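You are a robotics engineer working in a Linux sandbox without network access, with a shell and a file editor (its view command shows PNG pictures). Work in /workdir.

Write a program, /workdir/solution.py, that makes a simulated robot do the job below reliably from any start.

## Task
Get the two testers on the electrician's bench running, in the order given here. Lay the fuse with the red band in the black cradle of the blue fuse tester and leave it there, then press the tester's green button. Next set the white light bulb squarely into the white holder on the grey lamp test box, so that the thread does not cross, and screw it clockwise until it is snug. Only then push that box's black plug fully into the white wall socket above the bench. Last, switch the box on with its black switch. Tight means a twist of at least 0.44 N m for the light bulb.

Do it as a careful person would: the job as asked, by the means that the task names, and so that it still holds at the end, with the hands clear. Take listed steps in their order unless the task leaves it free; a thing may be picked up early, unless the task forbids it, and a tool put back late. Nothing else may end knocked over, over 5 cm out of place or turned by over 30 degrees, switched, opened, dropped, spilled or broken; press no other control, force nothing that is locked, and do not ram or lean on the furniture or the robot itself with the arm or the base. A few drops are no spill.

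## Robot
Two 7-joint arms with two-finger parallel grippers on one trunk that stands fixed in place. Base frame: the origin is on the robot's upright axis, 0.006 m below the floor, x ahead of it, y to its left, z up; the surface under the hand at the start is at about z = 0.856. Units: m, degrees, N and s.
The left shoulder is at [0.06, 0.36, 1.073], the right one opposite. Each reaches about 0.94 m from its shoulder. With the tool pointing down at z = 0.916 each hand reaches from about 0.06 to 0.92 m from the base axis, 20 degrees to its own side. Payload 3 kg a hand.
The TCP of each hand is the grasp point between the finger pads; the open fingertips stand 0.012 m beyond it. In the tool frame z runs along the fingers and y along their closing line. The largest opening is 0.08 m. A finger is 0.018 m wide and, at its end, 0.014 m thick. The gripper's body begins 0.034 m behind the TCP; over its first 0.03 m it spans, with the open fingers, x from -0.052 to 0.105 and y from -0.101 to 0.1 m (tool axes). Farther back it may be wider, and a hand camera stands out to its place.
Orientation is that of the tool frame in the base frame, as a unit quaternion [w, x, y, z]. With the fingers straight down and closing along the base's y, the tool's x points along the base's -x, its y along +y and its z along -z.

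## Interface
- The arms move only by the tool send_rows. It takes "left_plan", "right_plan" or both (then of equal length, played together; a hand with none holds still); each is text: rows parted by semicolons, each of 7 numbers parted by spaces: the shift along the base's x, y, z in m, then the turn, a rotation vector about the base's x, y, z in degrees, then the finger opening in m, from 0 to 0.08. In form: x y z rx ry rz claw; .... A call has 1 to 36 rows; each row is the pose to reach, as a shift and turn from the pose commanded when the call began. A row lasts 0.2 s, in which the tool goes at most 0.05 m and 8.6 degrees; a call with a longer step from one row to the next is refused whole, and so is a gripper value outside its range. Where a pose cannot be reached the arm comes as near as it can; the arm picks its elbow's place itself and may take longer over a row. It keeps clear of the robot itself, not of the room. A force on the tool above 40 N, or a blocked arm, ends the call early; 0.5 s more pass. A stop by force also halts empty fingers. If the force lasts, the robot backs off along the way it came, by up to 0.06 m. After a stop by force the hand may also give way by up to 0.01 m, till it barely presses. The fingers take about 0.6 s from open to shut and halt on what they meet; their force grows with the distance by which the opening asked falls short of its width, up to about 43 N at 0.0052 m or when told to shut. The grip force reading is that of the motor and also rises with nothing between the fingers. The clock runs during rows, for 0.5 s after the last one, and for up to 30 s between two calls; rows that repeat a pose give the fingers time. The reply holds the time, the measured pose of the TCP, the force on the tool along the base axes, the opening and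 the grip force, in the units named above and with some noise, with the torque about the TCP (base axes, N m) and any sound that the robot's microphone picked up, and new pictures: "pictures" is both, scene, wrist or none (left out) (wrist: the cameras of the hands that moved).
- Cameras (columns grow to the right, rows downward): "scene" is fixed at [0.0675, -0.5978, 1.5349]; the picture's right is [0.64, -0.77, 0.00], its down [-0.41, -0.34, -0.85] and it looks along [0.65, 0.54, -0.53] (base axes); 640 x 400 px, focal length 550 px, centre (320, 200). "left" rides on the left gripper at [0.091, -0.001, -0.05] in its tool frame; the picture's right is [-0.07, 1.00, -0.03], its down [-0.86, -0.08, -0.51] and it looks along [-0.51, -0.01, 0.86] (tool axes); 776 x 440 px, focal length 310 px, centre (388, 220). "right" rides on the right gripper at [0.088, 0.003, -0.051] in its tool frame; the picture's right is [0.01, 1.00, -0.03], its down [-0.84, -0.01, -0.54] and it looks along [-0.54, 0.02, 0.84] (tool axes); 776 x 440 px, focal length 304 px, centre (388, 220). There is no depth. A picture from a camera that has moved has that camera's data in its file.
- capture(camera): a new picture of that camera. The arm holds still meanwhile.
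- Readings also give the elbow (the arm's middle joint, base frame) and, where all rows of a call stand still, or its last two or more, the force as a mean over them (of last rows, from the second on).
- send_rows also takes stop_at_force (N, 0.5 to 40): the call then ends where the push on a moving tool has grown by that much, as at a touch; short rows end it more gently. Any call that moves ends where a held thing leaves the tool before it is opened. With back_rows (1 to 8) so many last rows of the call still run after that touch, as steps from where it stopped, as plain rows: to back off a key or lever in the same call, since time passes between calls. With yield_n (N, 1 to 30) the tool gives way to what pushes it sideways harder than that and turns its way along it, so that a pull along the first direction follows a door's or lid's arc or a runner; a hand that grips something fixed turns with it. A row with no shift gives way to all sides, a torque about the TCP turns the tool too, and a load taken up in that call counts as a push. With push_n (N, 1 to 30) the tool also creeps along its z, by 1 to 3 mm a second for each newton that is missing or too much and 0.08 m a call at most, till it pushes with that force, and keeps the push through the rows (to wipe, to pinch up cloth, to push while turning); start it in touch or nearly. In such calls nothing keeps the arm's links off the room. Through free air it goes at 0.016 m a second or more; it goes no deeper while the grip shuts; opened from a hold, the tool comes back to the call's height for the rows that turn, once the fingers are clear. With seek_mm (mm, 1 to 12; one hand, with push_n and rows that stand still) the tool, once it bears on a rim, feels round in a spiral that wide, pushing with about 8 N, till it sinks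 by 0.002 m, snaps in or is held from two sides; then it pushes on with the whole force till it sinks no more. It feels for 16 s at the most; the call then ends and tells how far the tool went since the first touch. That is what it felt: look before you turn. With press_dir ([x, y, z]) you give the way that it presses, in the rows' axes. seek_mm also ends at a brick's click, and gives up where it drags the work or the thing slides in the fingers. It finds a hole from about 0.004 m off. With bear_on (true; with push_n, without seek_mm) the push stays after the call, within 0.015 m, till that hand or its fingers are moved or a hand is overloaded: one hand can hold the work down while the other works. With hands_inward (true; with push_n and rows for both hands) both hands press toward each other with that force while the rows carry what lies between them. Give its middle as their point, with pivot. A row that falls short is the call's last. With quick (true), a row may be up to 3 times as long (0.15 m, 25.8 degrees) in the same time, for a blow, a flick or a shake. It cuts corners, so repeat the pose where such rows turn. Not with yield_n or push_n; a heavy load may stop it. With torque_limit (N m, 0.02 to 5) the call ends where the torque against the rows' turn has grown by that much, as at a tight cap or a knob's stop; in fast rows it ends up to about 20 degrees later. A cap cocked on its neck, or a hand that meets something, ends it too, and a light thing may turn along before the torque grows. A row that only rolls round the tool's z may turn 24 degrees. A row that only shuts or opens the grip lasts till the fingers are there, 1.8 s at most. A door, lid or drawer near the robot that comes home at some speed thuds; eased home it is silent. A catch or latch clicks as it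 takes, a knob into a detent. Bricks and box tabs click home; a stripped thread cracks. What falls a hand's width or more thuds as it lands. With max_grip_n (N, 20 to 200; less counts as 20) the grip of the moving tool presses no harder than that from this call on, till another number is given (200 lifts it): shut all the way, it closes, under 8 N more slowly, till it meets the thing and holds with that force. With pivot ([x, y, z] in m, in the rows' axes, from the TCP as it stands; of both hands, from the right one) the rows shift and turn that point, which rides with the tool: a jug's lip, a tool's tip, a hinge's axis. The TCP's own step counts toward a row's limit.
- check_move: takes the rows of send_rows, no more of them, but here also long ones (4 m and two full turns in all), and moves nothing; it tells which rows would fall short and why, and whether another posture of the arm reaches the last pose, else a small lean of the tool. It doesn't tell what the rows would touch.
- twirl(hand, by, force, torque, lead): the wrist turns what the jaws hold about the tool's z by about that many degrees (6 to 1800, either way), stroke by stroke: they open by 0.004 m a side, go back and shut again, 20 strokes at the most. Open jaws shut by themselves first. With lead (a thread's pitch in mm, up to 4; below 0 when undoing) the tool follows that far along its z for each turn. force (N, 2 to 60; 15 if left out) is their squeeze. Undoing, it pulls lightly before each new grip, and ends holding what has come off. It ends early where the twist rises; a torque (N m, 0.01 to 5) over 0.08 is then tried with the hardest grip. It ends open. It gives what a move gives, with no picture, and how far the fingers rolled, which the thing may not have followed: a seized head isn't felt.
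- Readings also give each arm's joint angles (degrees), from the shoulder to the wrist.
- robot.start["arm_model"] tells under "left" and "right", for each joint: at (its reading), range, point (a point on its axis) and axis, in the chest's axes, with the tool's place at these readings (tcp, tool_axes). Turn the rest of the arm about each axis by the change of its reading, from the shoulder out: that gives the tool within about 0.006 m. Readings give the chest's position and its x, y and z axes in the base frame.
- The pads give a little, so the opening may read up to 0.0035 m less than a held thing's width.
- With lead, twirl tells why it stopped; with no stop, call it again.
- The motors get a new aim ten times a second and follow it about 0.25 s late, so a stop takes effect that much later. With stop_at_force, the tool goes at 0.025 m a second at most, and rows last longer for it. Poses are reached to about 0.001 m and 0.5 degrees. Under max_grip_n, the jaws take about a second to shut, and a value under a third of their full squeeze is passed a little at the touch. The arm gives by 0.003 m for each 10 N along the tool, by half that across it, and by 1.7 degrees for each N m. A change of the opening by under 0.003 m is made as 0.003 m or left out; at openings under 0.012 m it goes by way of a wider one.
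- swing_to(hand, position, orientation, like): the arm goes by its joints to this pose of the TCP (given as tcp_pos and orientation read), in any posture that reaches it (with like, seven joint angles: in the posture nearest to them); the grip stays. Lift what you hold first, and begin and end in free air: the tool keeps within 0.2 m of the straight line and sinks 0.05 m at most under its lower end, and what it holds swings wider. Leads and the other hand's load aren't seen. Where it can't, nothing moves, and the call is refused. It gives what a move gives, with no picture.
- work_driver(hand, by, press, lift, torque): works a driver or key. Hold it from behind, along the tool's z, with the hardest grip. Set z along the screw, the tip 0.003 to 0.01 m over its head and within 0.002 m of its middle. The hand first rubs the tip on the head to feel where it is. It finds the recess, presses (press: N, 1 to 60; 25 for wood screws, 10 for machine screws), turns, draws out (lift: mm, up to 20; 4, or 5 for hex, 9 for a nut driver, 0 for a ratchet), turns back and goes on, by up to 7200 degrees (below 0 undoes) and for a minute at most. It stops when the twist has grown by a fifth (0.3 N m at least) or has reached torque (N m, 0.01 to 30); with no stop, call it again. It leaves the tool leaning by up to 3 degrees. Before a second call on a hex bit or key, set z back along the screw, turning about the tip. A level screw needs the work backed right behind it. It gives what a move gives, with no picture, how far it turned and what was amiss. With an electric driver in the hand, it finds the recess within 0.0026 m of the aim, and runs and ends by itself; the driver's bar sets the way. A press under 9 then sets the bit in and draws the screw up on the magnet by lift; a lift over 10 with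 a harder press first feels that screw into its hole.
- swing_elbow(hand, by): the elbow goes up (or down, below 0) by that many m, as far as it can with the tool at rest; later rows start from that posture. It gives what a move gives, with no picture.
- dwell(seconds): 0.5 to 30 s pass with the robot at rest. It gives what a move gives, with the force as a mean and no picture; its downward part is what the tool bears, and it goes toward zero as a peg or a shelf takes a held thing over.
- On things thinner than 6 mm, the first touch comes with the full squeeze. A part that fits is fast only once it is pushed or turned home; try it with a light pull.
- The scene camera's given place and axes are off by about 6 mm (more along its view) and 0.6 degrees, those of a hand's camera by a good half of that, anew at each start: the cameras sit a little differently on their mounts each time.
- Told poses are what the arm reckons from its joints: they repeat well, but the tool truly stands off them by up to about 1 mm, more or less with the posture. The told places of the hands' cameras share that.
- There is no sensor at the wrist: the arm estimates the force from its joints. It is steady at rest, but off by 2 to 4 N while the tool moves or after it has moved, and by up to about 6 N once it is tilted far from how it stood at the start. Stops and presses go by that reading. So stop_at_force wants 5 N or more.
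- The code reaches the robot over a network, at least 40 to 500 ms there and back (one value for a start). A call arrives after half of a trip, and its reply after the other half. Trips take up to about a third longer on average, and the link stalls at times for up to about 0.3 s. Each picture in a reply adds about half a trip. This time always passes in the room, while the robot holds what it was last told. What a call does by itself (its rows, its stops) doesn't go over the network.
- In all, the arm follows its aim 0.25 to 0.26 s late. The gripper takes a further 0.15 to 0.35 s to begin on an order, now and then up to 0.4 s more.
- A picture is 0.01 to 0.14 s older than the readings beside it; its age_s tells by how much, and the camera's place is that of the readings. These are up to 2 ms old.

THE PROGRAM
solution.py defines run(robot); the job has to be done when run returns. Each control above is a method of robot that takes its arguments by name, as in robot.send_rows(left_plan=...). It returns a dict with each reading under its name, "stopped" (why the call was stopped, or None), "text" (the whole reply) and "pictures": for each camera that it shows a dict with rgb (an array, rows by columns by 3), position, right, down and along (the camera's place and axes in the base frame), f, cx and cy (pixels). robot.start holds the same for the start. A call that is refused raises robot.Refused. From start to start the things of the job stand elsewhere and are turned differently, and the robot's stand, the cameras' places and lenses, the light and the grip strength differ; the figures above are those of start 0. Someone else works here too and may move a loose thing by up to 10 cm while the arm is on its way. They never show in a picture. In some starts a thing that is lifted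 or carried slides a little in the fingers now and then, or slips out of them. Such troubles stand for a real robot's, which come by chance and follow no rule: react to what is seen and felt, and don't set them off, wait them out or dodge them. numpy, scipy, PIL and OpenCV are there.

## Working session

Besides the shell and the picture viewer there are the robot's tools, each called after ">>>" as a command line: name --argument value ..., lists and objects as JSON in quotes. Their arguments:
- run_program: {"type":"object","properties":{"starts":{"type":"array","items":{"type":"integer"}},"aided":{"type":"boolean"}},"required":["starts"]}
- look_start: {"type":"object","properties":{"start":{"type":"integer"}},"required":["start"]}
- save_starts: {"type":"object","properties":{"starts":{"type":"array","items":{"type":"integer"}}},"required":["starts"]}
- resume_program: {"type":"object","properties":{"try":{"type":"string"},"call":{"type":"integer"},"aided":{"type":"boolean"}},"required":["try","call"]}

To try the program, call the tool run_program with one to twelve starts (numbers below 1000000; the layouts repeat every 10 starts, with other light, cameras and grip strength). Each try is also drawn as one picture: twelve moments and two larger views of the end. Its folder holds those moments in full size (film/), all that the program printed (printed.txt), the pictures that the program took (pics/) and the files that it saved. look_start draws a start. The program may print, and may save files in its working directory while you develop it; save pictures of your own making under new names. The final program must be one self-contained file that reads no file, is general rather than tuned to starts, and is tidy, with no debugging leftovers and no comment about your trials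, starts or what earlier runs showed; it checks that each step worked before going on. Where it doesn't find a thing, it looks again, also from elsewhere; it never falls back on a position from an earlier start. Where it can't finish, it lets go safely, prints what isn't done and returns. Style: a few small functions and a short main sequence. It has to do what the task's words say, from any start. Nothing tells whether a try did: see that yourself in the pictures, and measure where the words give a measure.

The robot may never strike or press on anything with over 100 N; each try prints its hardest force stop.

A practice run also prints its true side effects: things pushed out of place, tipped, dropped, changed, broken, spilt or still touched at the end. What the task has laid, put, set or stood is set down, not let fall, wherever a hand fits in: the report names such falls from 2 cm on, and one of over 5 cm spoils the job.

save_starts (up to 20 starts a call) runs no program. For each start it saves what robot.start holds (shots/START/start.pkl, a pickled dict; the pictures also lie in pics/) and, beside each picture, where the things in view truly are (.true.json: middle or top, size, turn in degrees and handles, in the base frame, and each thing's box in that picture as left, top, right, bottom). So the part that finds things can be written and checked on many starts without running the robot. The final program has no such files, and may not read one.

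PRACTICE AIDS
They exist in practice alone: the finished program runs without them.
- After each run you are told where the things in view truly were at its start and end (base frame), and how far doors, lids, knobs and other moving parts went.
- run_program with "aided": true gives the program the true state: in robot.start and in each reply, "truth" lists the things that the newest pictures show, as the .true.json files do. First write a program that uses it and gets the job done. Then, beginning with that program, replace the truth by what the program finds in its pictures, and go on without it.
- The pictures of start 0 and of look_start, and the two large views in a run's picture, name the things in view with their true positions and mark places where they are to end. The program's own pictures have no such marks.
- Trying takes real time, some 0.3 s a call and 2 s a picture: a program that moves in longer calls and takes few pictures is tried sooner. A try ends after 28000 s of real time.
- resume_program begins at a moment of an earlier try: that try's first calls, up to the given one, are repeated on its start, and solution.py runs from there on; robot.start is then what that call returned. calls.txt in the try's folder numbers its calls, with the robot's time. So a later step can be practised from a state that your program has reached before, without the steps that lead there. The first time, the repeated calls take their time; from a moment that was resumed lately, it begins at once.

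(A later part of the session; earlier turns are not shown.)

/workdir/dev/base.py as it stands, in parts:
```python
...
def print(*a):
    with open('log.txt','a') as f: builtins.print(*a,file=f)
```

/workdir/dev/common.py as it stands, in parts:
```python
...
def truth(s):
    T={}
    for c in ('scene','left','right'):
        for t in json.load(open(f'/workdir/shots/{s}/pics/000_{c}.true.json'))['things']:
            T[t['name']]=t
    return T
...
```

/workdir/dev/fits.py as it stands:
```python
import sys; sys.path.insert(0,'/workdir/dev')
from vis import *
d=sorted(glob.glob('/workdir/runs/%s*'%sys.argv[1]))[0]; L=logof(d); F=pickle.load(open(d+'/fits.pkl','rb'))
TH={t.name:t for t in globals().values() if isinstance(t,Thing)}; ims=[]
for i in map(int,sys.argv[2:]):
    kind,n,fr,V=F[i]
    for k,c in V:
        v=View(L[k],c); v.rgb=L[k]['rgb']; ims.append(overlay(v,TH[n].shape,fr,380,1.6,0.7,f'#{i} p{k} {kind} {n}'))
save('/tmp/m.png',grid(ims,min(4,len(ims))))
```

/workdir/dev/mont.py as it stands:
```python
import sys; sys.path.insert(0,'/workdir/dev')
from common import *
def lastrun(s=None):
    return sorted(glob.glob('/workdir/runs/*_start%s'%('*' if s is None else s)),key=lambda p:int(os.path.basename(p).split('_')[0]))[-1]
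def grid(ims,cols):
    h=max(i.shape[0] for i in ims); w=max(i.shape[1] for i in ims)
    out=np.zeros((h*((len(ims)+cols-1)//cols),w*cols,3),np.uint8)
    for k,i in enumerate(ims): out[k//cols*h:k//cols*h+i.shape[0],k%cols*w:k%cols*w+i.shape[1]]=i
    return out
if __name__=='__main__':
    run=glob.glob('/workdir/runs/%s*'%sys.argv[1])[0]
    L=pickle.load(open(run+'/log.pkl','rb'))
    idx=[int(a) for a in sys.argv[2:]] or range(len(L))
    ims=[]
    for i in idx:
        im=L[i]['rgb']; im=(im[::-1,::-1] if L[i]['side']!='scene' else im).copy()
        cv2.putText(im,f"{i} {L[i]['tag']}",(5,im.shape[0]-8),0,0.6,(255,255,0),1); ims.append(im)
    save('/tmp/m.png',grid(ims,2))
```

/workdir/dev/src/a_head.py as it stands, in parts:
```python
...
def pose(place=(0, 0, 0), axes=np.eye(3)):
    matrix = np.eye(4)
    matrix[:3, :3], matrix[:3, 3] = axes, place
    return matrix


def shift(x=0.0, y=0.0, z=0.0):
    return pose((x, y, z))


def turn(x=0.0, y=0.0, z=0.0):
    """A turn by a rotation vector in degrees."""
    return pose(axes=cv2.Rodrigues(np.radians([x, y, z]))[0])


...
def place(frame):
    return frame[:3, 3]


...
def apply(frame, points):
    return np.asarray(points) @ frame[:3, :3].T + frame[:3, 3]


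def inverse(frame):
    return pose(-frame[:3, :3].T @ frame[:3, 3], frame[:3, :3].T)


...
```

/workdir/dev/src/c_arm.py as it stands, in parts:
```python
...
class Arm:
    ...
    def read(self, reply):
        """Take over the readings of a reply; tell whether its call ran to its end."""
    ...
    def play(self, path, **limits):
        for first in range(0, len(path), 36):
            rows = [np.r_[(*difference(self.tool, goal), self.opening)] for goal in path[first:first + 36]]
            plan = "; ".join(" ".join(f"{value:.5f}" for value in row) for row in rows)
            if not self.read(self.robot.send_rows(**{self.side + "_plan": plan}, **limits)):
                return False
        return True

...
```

View /tmp/m.png

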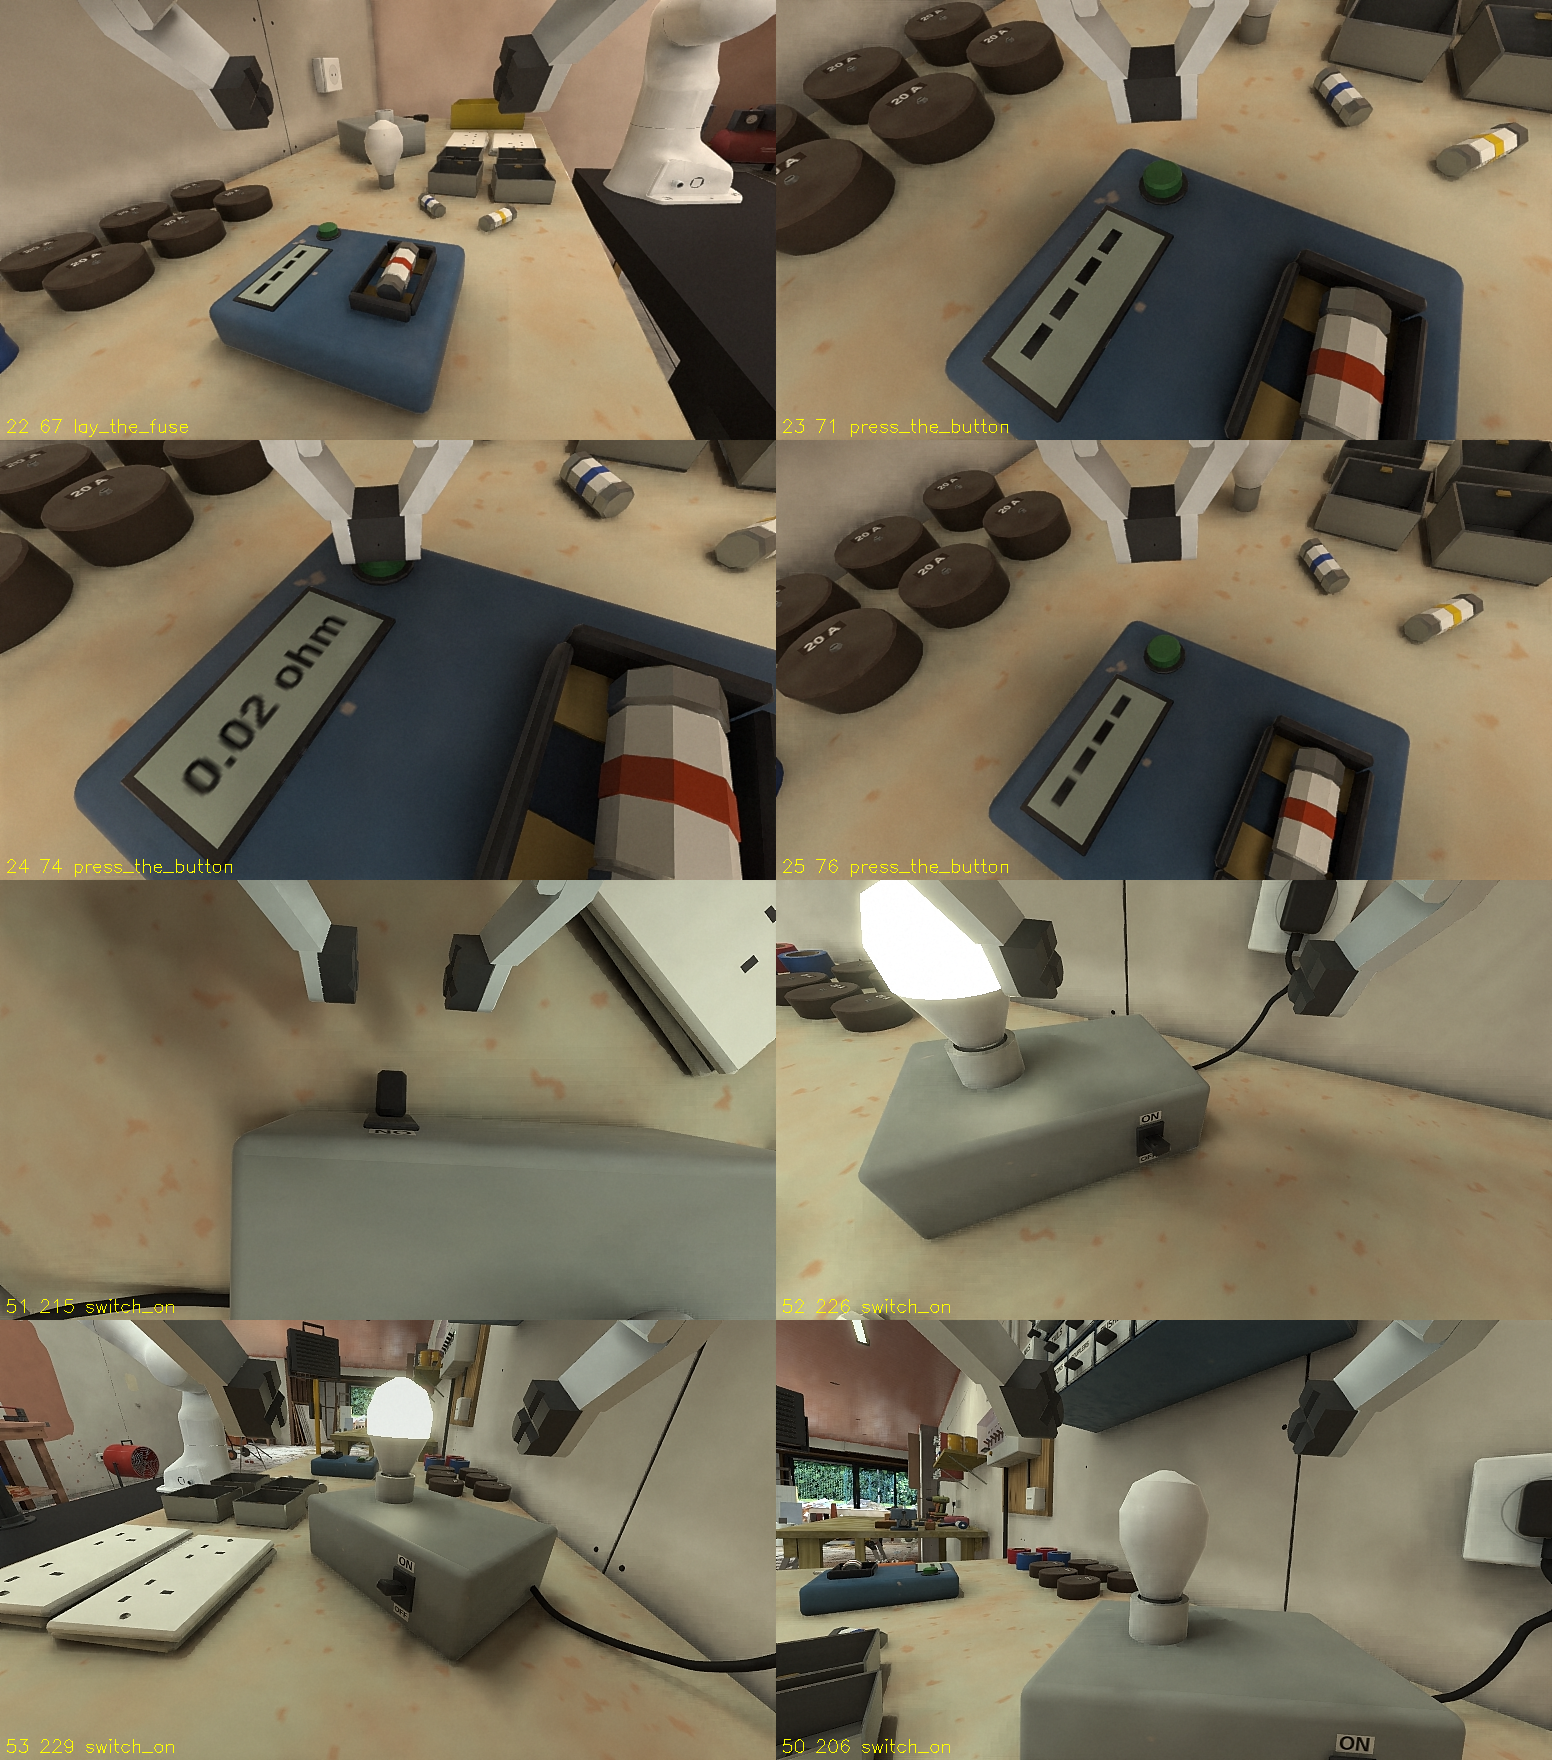

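```bash
cd /workdir; cat dev/vis.py; python3 dev/fits.py 017 9 10 11 16 17 18 24 25
```

```text
import sys; sys.path.insert(0,'/workdir/dev')
from ba import *
from mont import grid
for _f in sorted(glob.glob('/workdir/dev/src/b*.py')): exec(open(_f).read())
RUNS=sorted(glob.glob('/workdir/runs/015*'))
def logof(d): return pickle.load(open(d+'/log.pkl','rb'))
def errof(d,side):
    x=pickle.load(open(d+'/err.pkl','rb'))[side]; return shift(*x[:3]/1000)@turn(*x[3:6])
def viewof(p,E,hide=True):
    v=View(p,cam(p)@E); v.rgb=p['rgb']; v.tool=toolof(p); w=p['reply'][p['side']+'_gripper_width']
    if hide:
        for f in fingers(w-0.002,np.vstack([FINGER_TIP*1.15,FINGER_ROOT*1.15])): v.hide(apply(v.tool,f))
    return v
def overlay(v,shape,frame,size=380,pad=1.3,gamma=0.7,txt='',draw=True):
    s=shape.outline(place(inverse(frame)@v.camera),shape.samples)[0]; px=v.project(apply(frame,s[:,:3]))
    c=(px.min(0)+px.max(0))/2; h=max((px.max(0)-px.min(0)).max()/2*pad,12); k=size/(2*h)
    M=np.array([[-k,0,size/2+k*c[0]],[0,-k,size/2+k*c[1]]])
    im=cv2.warpAffine((255*(v.rgb/255)**gamma).astype(np.uint8),M,(size,size),flags=cv2.INTER_CUBIC)
    if draw:
        for q in px@M[:,:2].T+M[:,2]: cv2.circle(im,tuple(int(a) for a in np.clip(q*16,-1e6,1e6)),12,(0,255,0),-1,cv2.LINE_AA,4)
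    cv2.putText(im,txt,(3,14),0,0.45,(255,255,0),1)
    return im
def diff(A,B):
    D=inverse(A)@B; return np.r_[place(D)*1000,Rotation.from_matrix(D[:3,:3]).as_rotvec(degrees=True)]
def quality(S,frames,cases,sig=1.0):
    a=b=0
    for F,(T,V) in zip(frames,cases):
        for v in V:
            _,o,s,w=S.edges(F,v,3); a+=w@(s/(1+(o/sig)**2)); b+=w.sum()
    return a/b
def tune(make,P,cases,slack,free=None,steps=(1,1,0.5,0.5,0.25,0.25,0.1),gauge=(1,1,1,0,0,0)):
    """coordinate descent on shape parameters P (mm); cases = [(true frame, views)]"""
    P=dict(P); frames=[T for T,V in cases]
    for it,st in enumerate(steps):
        sig=2 if it==0 else 1 if st>0.3 else 0.7
        best=quality(make(**P),frames,cases,sig)
        for k in free or list(P):
            for sg in(1,-1):
                moved=False
                for _ in range(6):
                    Q=dict(P); Q[k]=round(P[k]+sg*st,3); q=quality(make(**Q),frames,cases,sig)
                    if q<=best: break
                    P,best,moved=Q,q,True
                if moved: break
        S=make(**P); M=[S.fit(T,V,slack) for T,V in cases]; D=np.array([diff(T,m.frame) for m,(T,V) in zip(M,cases)])
        g=np.median(D,0)*gauge; frames=[m.frame@shift(*-g[:3]/1000)@turn(*-g[3:]) for m in M]
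    print(round(best,3),P,'\n med',np.median(D,0).round(2),'sd',D.std(0).round(2),'support',np.round([m.support for m in M],2))
    return P,M
_pad=np.array([(x,y,z) for y in(0,8.4) for x,z in((-8,-5.4),(10.2,-5.4),(10.2,9),(0,12),(-8,11.5))])/1000
_f=fingers(0.08,_pad); PADS_=Shape(_f[0],*(part(q,-8*LIGHT,0.001) for q in _f))
_cache={}
def calib(d,side,useba=True,L=None):
    if (d,side,useba) not in _cache:
        P=[p for p in L or logof(d) if p['side']==side][:2]; E=errof(d,side) if useba else np.eye(4)
        V=[viewof(p,E,False) for p in P]
        for v in V: v.camera=inverse(v.tool)@v.camera
        m=PADS_.fit(np.eye(4),V,(10,10,10,.1,0,.1) if useba else (10,10,10,.4,0,.4),25)
        if m.support<0.4: print("pad support",d,side,m.support)
        _cache[d,side,useba]=E@inverse(V[0].camera)@inverse(m.frame)@V[0].camera
    return _cache[d,side,useba]
LOGS={}
def getlog(d):
    if d not in LOGS: LOGS[d]=logof(d)
    return LOGS[d]
def benchz(T):
    return np.mean([T['lamp test box']['centre'][2]-.0475,T['lamp test box']['foot_top_z'][0],T['red fuse']['centre'][2]-.0088,T['lamp test box socket']['centre'][2]-.17])
def trueframe(T,n):
    z=benchz(T)
    if n=='fuse': t=T['red fuse']; return pose(t['centre'])@turn(z=t['yaw'])
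    if n=='tester': t=T['fuse cradle']; return shift(*t['top'][:2],z)@turn(z=t['yaw']+90)
    if n=='bulb': t=T['light bulb']; return shift(*t['centre'][:2],z)
    if n=='box': t=T['lamp test box']; return shift(*t['centre'][:2],z)@turn(z=t['yaw'])@shift(-.04)
    if n=='plug': t=T['lamp test box plug']; return pose(t['centre'])@turn(z=t['yaw'])@shift(z=.0095)
    if n=='socket': t=T['lamp test box socket']; return pose(t['centre'])@turn(z=t['yaw']+90)@shift(-.011)
TAG=dict(fuse='red fuse',tester='fuse cradle',bulb='light bulb',box='lamp test box',plug='lamp test box plug',socket='lamp test box socket')
def casesof(n,useba=True,tag=None,runs=None):
    out=[]
    for d in runs or RUNS:
        L=getlog(d); P=[p for p in L if p['tag'].split(' ',1)[1] in (tag or [TAG[n]])]
        out.append((trueframe(L[-1]['truth'],n),[viewof(p,calib(d,p['side'],useba,L)) for p in P]))
    return out
```

View /tmp/m.png

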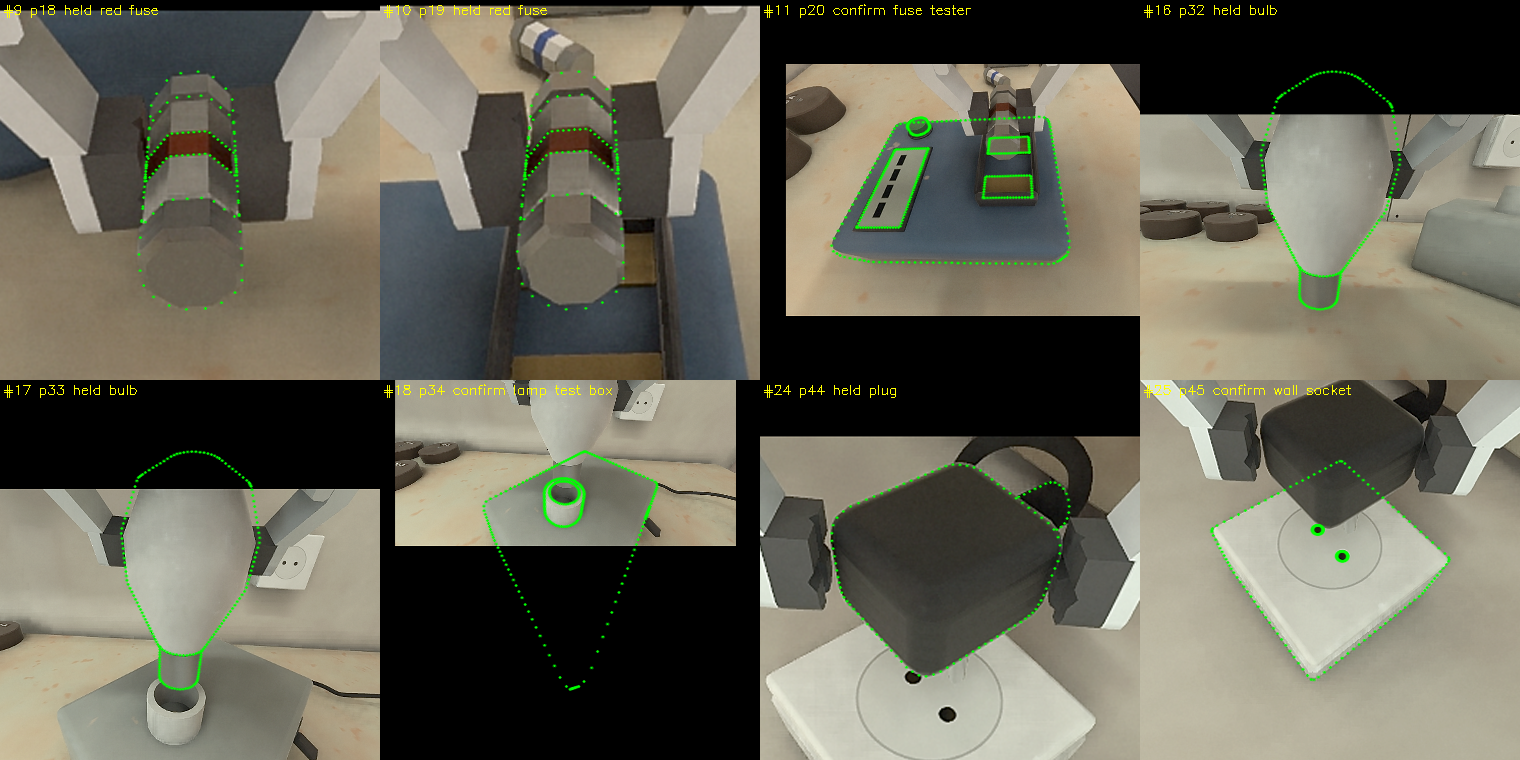

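```bash
cd /workdir && sed -n 146,170p runs/017_start5/log.txt | sed 's/send_rows //' | cut -c1-330; ls dev shots; cat dev/common.py
```

```text
.112 r t 193.4 [0.6264, -0.2475, 1.0218] F [0.6, -2.3, 2.0] M [0.01, -0.06, 0.02] w 0.0569 q [44, 0, -34, 136, -22, 18, 35]    
!113 r t 196.8 [0.6267, -0.2468, 0.9981] F [0.4, -2.3, 1.2] M [0.04, 0.01, 0.24] w 0.0569 q [44, 3, -34, 137, -22, 15, 35]  {'stop_at_force': 6}  stopped in row 14 (right hand): the force on the tool changed by as much as was asked; the commanded pose now lies on the row's li
.114 r t 201.3 [0.6243, -0.2504, 0.9978] F [1.0, -2.4, 3.2] M [0.02, 0.03, -0.09] w 0.0569 q [51, 10, -35, 122, -30, 49, 101]  {'torque_limit': 0.65}  
.115 r t 203.1 [0.6244, -0.2508, 0.9964] F [1.7, -1.8, -1.2] M [0.03, 0.26, -0.12] w 0.0738 q [51, 10, -35, 122, -30, 49, 101]    
.116 r t 206.2 [0.6266, -0.246, 0.9982] F [1.3, -2.0, -0.1] M [-0.03, 0.12, 0.03] w 0.0738 q [41, 3, -31, 137, -23, 15, 36]    
.117 r t 208.0 [0.6268, -0.2466, 0.9984] F [-1.7, -7.0, 1.1] M [0.16, 0.14, 0.16] w 0.0569 q [41, 3, -31, 137, -23, 15, 36]    
.118 r t 212.6 [0.624, -0.2504, 0.9976] F [-2.1, -4.8, 3.7] M [-0.15, 0.33, -0.09] w 0.0569 q [52, 10, -36, 122, -29, 49, 100]  {'torque_limit': 0.65}  
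.119 r t 214.7 [0.624, -0.2504, 0.9976] F [1.5, -1.3, -1.7] M [-0.07, 0.1, -0.19] w 0.0738 q [52, 10, -36, 122, -29, 49, 100]    
.120 r t 217.1 [0.6278, -0.2462, 0.9968] F [0.1, -3.8, 0.5] M [0.2, 0.04, 0.05] w 0.0738 q [42, 4, -32, 137, -20, 14, 34]    
.121 r t 218.9 [0.6279, -0.2466, 0.9967] F [1.6, -6.1, 0.1] M [0.06, 0.21, 0.03] w 0.0569 q [42, 4, -32, 137, -21, 14, 34]    
.122 r t 223.4 [0.6237, -0.2516, 0.9959] F [1.6, -6.6, -0.1] M [0.0, 0.03, -0.23] w 0.0569 q [49, 10, -33, 122, -30, 48, 101]  {'torque_limit': 0.65}  
.123 r t 225.6 [0.6236, -0.2516, 0.9959] F [1.9, -1.2, -1.0] M [0.01, 0.01, -0.24] w 0.0738 q [49, 10, -33, 122, -30, 48, 101]    
.124 r t 228.0 [0.6274, -0.2446, 0.9989] F [1.8, -3.4, -0.1] M [0.0, 0.2, 0.15] w 0.0738 q [40, 3, -29, 136, -22, 16, 36]    
.125 r t 229.7 [0.6273, -0.2454, 0.9989] F [1.2, -2.6, 0.0] M [0.12, 0.19, 0.2] w 0.0569 q [40, 3, -29, 136, -22, 16, 36]    
.126 r t 234.3 [0.6238, -0.2507, 0.9982] F [-2.6, -2.1, 4.2] M [-0.04, 0.51, 0.06] w 0.0569 q [46, 10, -30, 122, -31, 50, 101]  {'torque_limit': 0.65}  
.127 r t 236.5 [0.6238, -0.2507, 0.9982] F [1.2, -1.7, -0.9] M [0.02, 0.21, 0.03] w 0.0738 q [46, 10, -30, 122, -31, 50, 101]    
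.128 r t 239.0 [0.6278, -0.2467, 0.9959] F [0.6, -2.5, 0.4] M [0.32, 0.21, -0.06] w 0.0738 q [36, 3, -26, 137, -21, 14, 34]    
.129 r t 240.8 [0.6278, -0.2462, 0.9959] F [0.2, -1.0, 0.9] M [0.08, -0.06, 0.0] w 0.0569 q [37, 3, -26, 137, -22, 14, 35]    
.130 r t 246.1 [0.6241, -0.2507, 0.9955] F [0.7, -0.5, -2.8] M [0.25, -0.03, -0.06] w 0.0569 q [43, 9, -27, 122, -31, 49, 102]  {'torque_limit': 0.65}  
.131 r t 248.8 [0.6242, -0.2506, 0.9965] F [0.1, -1.3, 0.0] M [-0.15, -0.09, -0.09] w 0.0738 q [43, 10, -27, 122, -31, 50, 102]    
.132 r t 251.1 [0.6264, -0.2473, 0.9987] F [2.2, -4.1, -0.3] M [0.12, 0.3, -0.1] w 0.0738 q [34, 3, -24, 137, -23, 14, 36]    
.133 r t 252.9 [0.6265, -0.2468, 0.9988] F [-0.3, -0.7, 0.1] M [0.31, 0.01, -0.14] w 0.0569 q [34, 3, -24, 137, -22, 14, 35]    
!134 r t 255.0 [0.626, -0.2487, 0.9987] F [-0.8, -2.4, 1.4] M [0.07, 0.32, -0.33] w 0.0569 q [37, 3, -26, 134, -35, 23, 62]  {'torque_limit': 0.65}  stopped in row 6 (right hand): the torque grew by the amount asked; the commanded pose is now the measured one
.135 r t 256.8 [0.6268, -0.2485, 0.9986] F [0.4, -4.0, 0.7] M [0.28, 0.17, 0.17] w 0.0731 q [37, 3, -26, 134, -34, 22, 61]    
.136 r t 258.3 [0.5951, -0.2369, 1.0608] F [3.4, -1.9, 0.1] M [0.17, 0.25, -0.01] w 0.0731 q [38, -8, -23, 136, -36, 33, 62]    
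dev:
ba.py
base.py
common.py
dbg.py
dbg2.py
e1.py
e2.py
e3.py
e4.py
e5.py
e6.py
e7.py
fits.py
kin.py
lg
mk
mont.py
src
t_find.py
tune1.py
vis.py

shots:
0
1
10
1020
1022
11
12
123457
13
14
15
16
17
18
19
2
21
23
24
26
27
28
3
31
33
34
36
37
38
4
48
5
500025
58
6
7
777774
8
9
999999
import pickle, json, numpy as np, cv2, glob, os
def load(s):
    return pickle.load(open(f'/workdir/shots/{s}/start.pkl','rb'))
def truth(s):
    T={}
    for c in ('scene','left','right'):
        for t in json.load(open(f'/workdir/shots/{s}/pics/000_{c}.true.json'))['things']:
            T[t['name']]=t
    return T
def save(name,rgb):
    cv2.imwrite(name,cv2.cvtColor(rgb,cv2.COLOR_RGB2BGR))
def ray(p,u,v):
    d=np.array(p['along'])+np.array(p['right'])*(u-p['cx'])/p['f']+np.array(p['down'])*(v-p['cy'])/p['f']
    return d/np.linalg.norm(d)
def onz(p,u,v,z):
    d=ray(p,u,v); o=np.array(p['position']); return o+d*(z-o[2])/d[2]
def proj(p,X):
    d=np.asarray(X)-p['position']; z=d@np.array(p['along'])
    return np.stack([p['cx']+p['f']*(d@np.array(p['right']))/z,p['cy']+p['f']*(d@np.array(p['down']))/z],-1)
def tri(obs):
    A=np.zeros((3,3));b=np.zeros(3)
    for p,u,v in obs:
        d=ray(p,u,v);M=np.eye(3)-np.outer(d,d);A+=M;b+=M@p['position']
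    return np.linalg.solve(A,b)
def Rz(a):
    a=np.radians(a);c,s=np.cos(a),np.sin(a);return np.array([[c,-s,0],[s,c,0],[0,0,1]])
np.set_printoptions(precision=4,suppress=True,linewidth=200)
```

```bash
cd /workdir && sed -n '112,115p;176,178p' runs/017_start5/calls.txt | cut -c1-420; grep -rhoE "the commanded pose now lies[^\"]{0,200}" runs/*/log.txt runs/*/printed.txt runs/*/calls.txt | sort | uniq -c | sort -rn | cut -c1-260 | head -5
cat > /tmp/lay.py <<'E'
import sys; sys.path.insert(0,'/workdir/dev')
from common import *
exec(open('/workdir/dev/src/a_head.py').read())
for s in sorted(map(int,os.listdir('/workdir/shots')),key=lambda s:(s%10,s)):
    T=truth(s); t=T.get('lamp test box socket')
    if not t: print(s,'no socket'); continue
    G=pose(t['centre'])@turn(z=t['yaw']+90)@shift(-.011,0,-.17)
    f=lambda n:(' %s %s %.0f'%(n[-6:],apply(inverse(G),T[n].get('centre',T[n].get('top')))[:2].round(2),(T[n]['yaw']-t['yaw']+90)%360-180)) if n in T else ''
    print(s,place(G).round(2),'%.0f'%(t['yaw']+90),*(map(f,('red fuse','fuse cradle','light bulb','lamp test box','lamp test box plug')) if s<20 else ()))
E
python3 /tmp/lay.py
```

```text
112 193.4 s send_rows
113 196.8 s send_rows
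114 201.3 s send_rows
115 203.1 s send_rows
176 328.3 s send_rows
177 333.2 s send_rows
178 333.3 s capture
      8 the commanded pose now lies on the row's line, as far along as the tool got
      2 the commanded pose now lies on the row's lin
      2 the commanded pose now lies on the row's li
      1 the commanded pose now lies on the row's line
0 [ 0.95 -0.34  0.86] 7  d fuse [-0.28  0.48] -6  cradle [-0.42  0.66] -91   st box [-0.17  0.22] 0  x plug [-0.17 -0.01] 145
10 [ 0.95 -0.34  0.85] 7  d fuse [-0.28  0.48] -6  cradle [-0.42  0.66] -91   st box [-0.17  0.22] 0  x plug [-0.17 -0.01] 145
1020 [ 0.95 -0.33  0.85] 7
1 [ 0.85 -0.41  0.85] -2  d fuse [-0.27  0.49] 61  cradle [-0.41  0.66] -92   st box [-0.1  0.3] -105  x plug [-0.03  0.07] -59
11 [ 0.85 -0.41  0.85] -2  d fuse [-0.27  0.49] 61  cradle [-0.41  0.66] -92   st box [-0.1  0.3] -105  x plug [-0.03  0.07] -59
21 [ 0.85 -0.41  0.85] -2
31 [ 0.85 -0.41  0.85] -2
2 [ 0.86 -0.54  0.85] -6  d fuse [-0.55  0.5 ] -161  cradle [-0.41  0.66] -84   st box [-0.2   0.08] -172  x plug [-0.1  -0.18] -135
12 [ 0.86 -0.54  0.84] -6  d fuse [-0.55  0.5 ] -161  cradle [-0.41  0.66] -84   st box [-0.2   0.08] -172  x plug [-0.1  -0.18] -135
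1022 [ 0.86 -0.54  0.84] -6
3 [ 0.76 -0.66  0.85] -3  d fuse [-0.25  0.55] -102  cradle [-0.41  0.64] -92   st box [-0.12  0.19] -1  x plug [-0.03  0.07] 116
13 [ 0.82 -0.46  0.84] -3  d fuse [-0.25  0.55] -102  cradle [-0.41  0.64] -92   st box [-0.12  0.19] -1  x plug [-0.03  0.07] 116
23 [ 0.93 -0.42  0.86] -3
33 [ 0.82 -0.46  0.86] -3
4 [ 0.95 -0.33  0.84] 5  d fuse [-0.51  0.45] -138  cradle [-0.42  0.64] -90   st box [-0.09  0.3 ] -141  x plug [-0.03  0.06] 14
14 [ 0.9  -0.33  0.86] 5  d fuse [-0.51  0.45] -138  cradle [-0.42  0.64] -90   st box [-0.09  0.3 ] -141  x plug [-0.02  0.06] 14
24 [ 0.95 -0.33  0.85] 5
34 [ 0.95 -0.33  0.86] 5
777774 [ 0.9  -0.33  0.85] 5
5 [ 0.82 -0.44  0.84] -4  d fuse [-0.51  0.67] 157  cradle [-0.4   0.65] -91   st box [-0.19  0.15] -44  x plug [-0.22 -0.12] 52
15 [ 0.82 -0.44  0.85] -4  d fuse [-0.51  0.67] 157  cradle [-0.4   0.65] -91   st box [-0.19  0.15] -44  x plug [-0.22 -0.12] 52
500025 [ 0.82 -0.44  0.85] -4
6 [ 0.79 -0.43  0.85] -2  d fuse [-0.28  0.48] 71  cradle [-0.41  0.64] -93   st box [-0.12  0.12] 2  x plug [-0.08 -0.01] -88
16 [ 0.79 -0.43  0.86] -2  d fuse [-0.28  0.48] 71  cradle [-0.41  0.64] -93   st box [-0.12  0.12] 2  x plug [-0.08 -0.01] -88
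26 [ 0.79 -0.43  0.86] -2
36 [ 0.79 -0.43  0.86] -2
7 [ 0.95 -0.32  0.84] 5  d fuse [-0.5   0.64] 49  cradle [-0.4   0.65] -91   st box [-0.09  0.24] -122  x plug [-0.03  0.07] -18
17 [ 0.95 -0.32  0.86] 5  d fuse [-0.5   0.64] 49  cradle [-0.4   0.65] -91   st box [-0.09  0.24] -122  x plug [-0.03  0.07] -18
27 [ 0.95 -0.32  0.85] 5
37 [ 0.95 -0.32  0.85] 5
123457 [ 0.95 -0.32  0.85] 5
8 [ 0.91 -0.47  0.85] -2  d fuse [-0.54  0.55] -5  cradle [-0.42  0.65] -88   st box [-0.13  0.05] 10  x plug [-0.03  0.18] 115
18 [ 0.81 -0.46  0.85] -2  d fuse [-0.54  0.55] -5  cradle [-0.42  0.65] -88   st box [-0.13  0.05] 9  x plug [-0.03  0.18] 115
28 [ 0.91 -0.47  0.85] -2
38 [ 0.91 -0.47  0.84] -2
48 [ 0.91 -0.47  0.85] -2
58 [ 0.81 -0.46  0.86] -2
9 [ 0.84 -0.32  0.85] 6  d fuse [-0.3   0.45] -32  cradle [-0.43  0.64] -89   st box [-0.2   0.15] -86  x plug [-0.05 -0.12] 155
19 [ 0.98 -0.25  0.85] 6  d fuse [-0.3   0.44] -32  cradle [-0.43  0.64] -89   st box [-0.2   0.15] -86  x plug [-0.04 -0.12] 155
999999 [ 0.98 -0.25  0.84] 6
```

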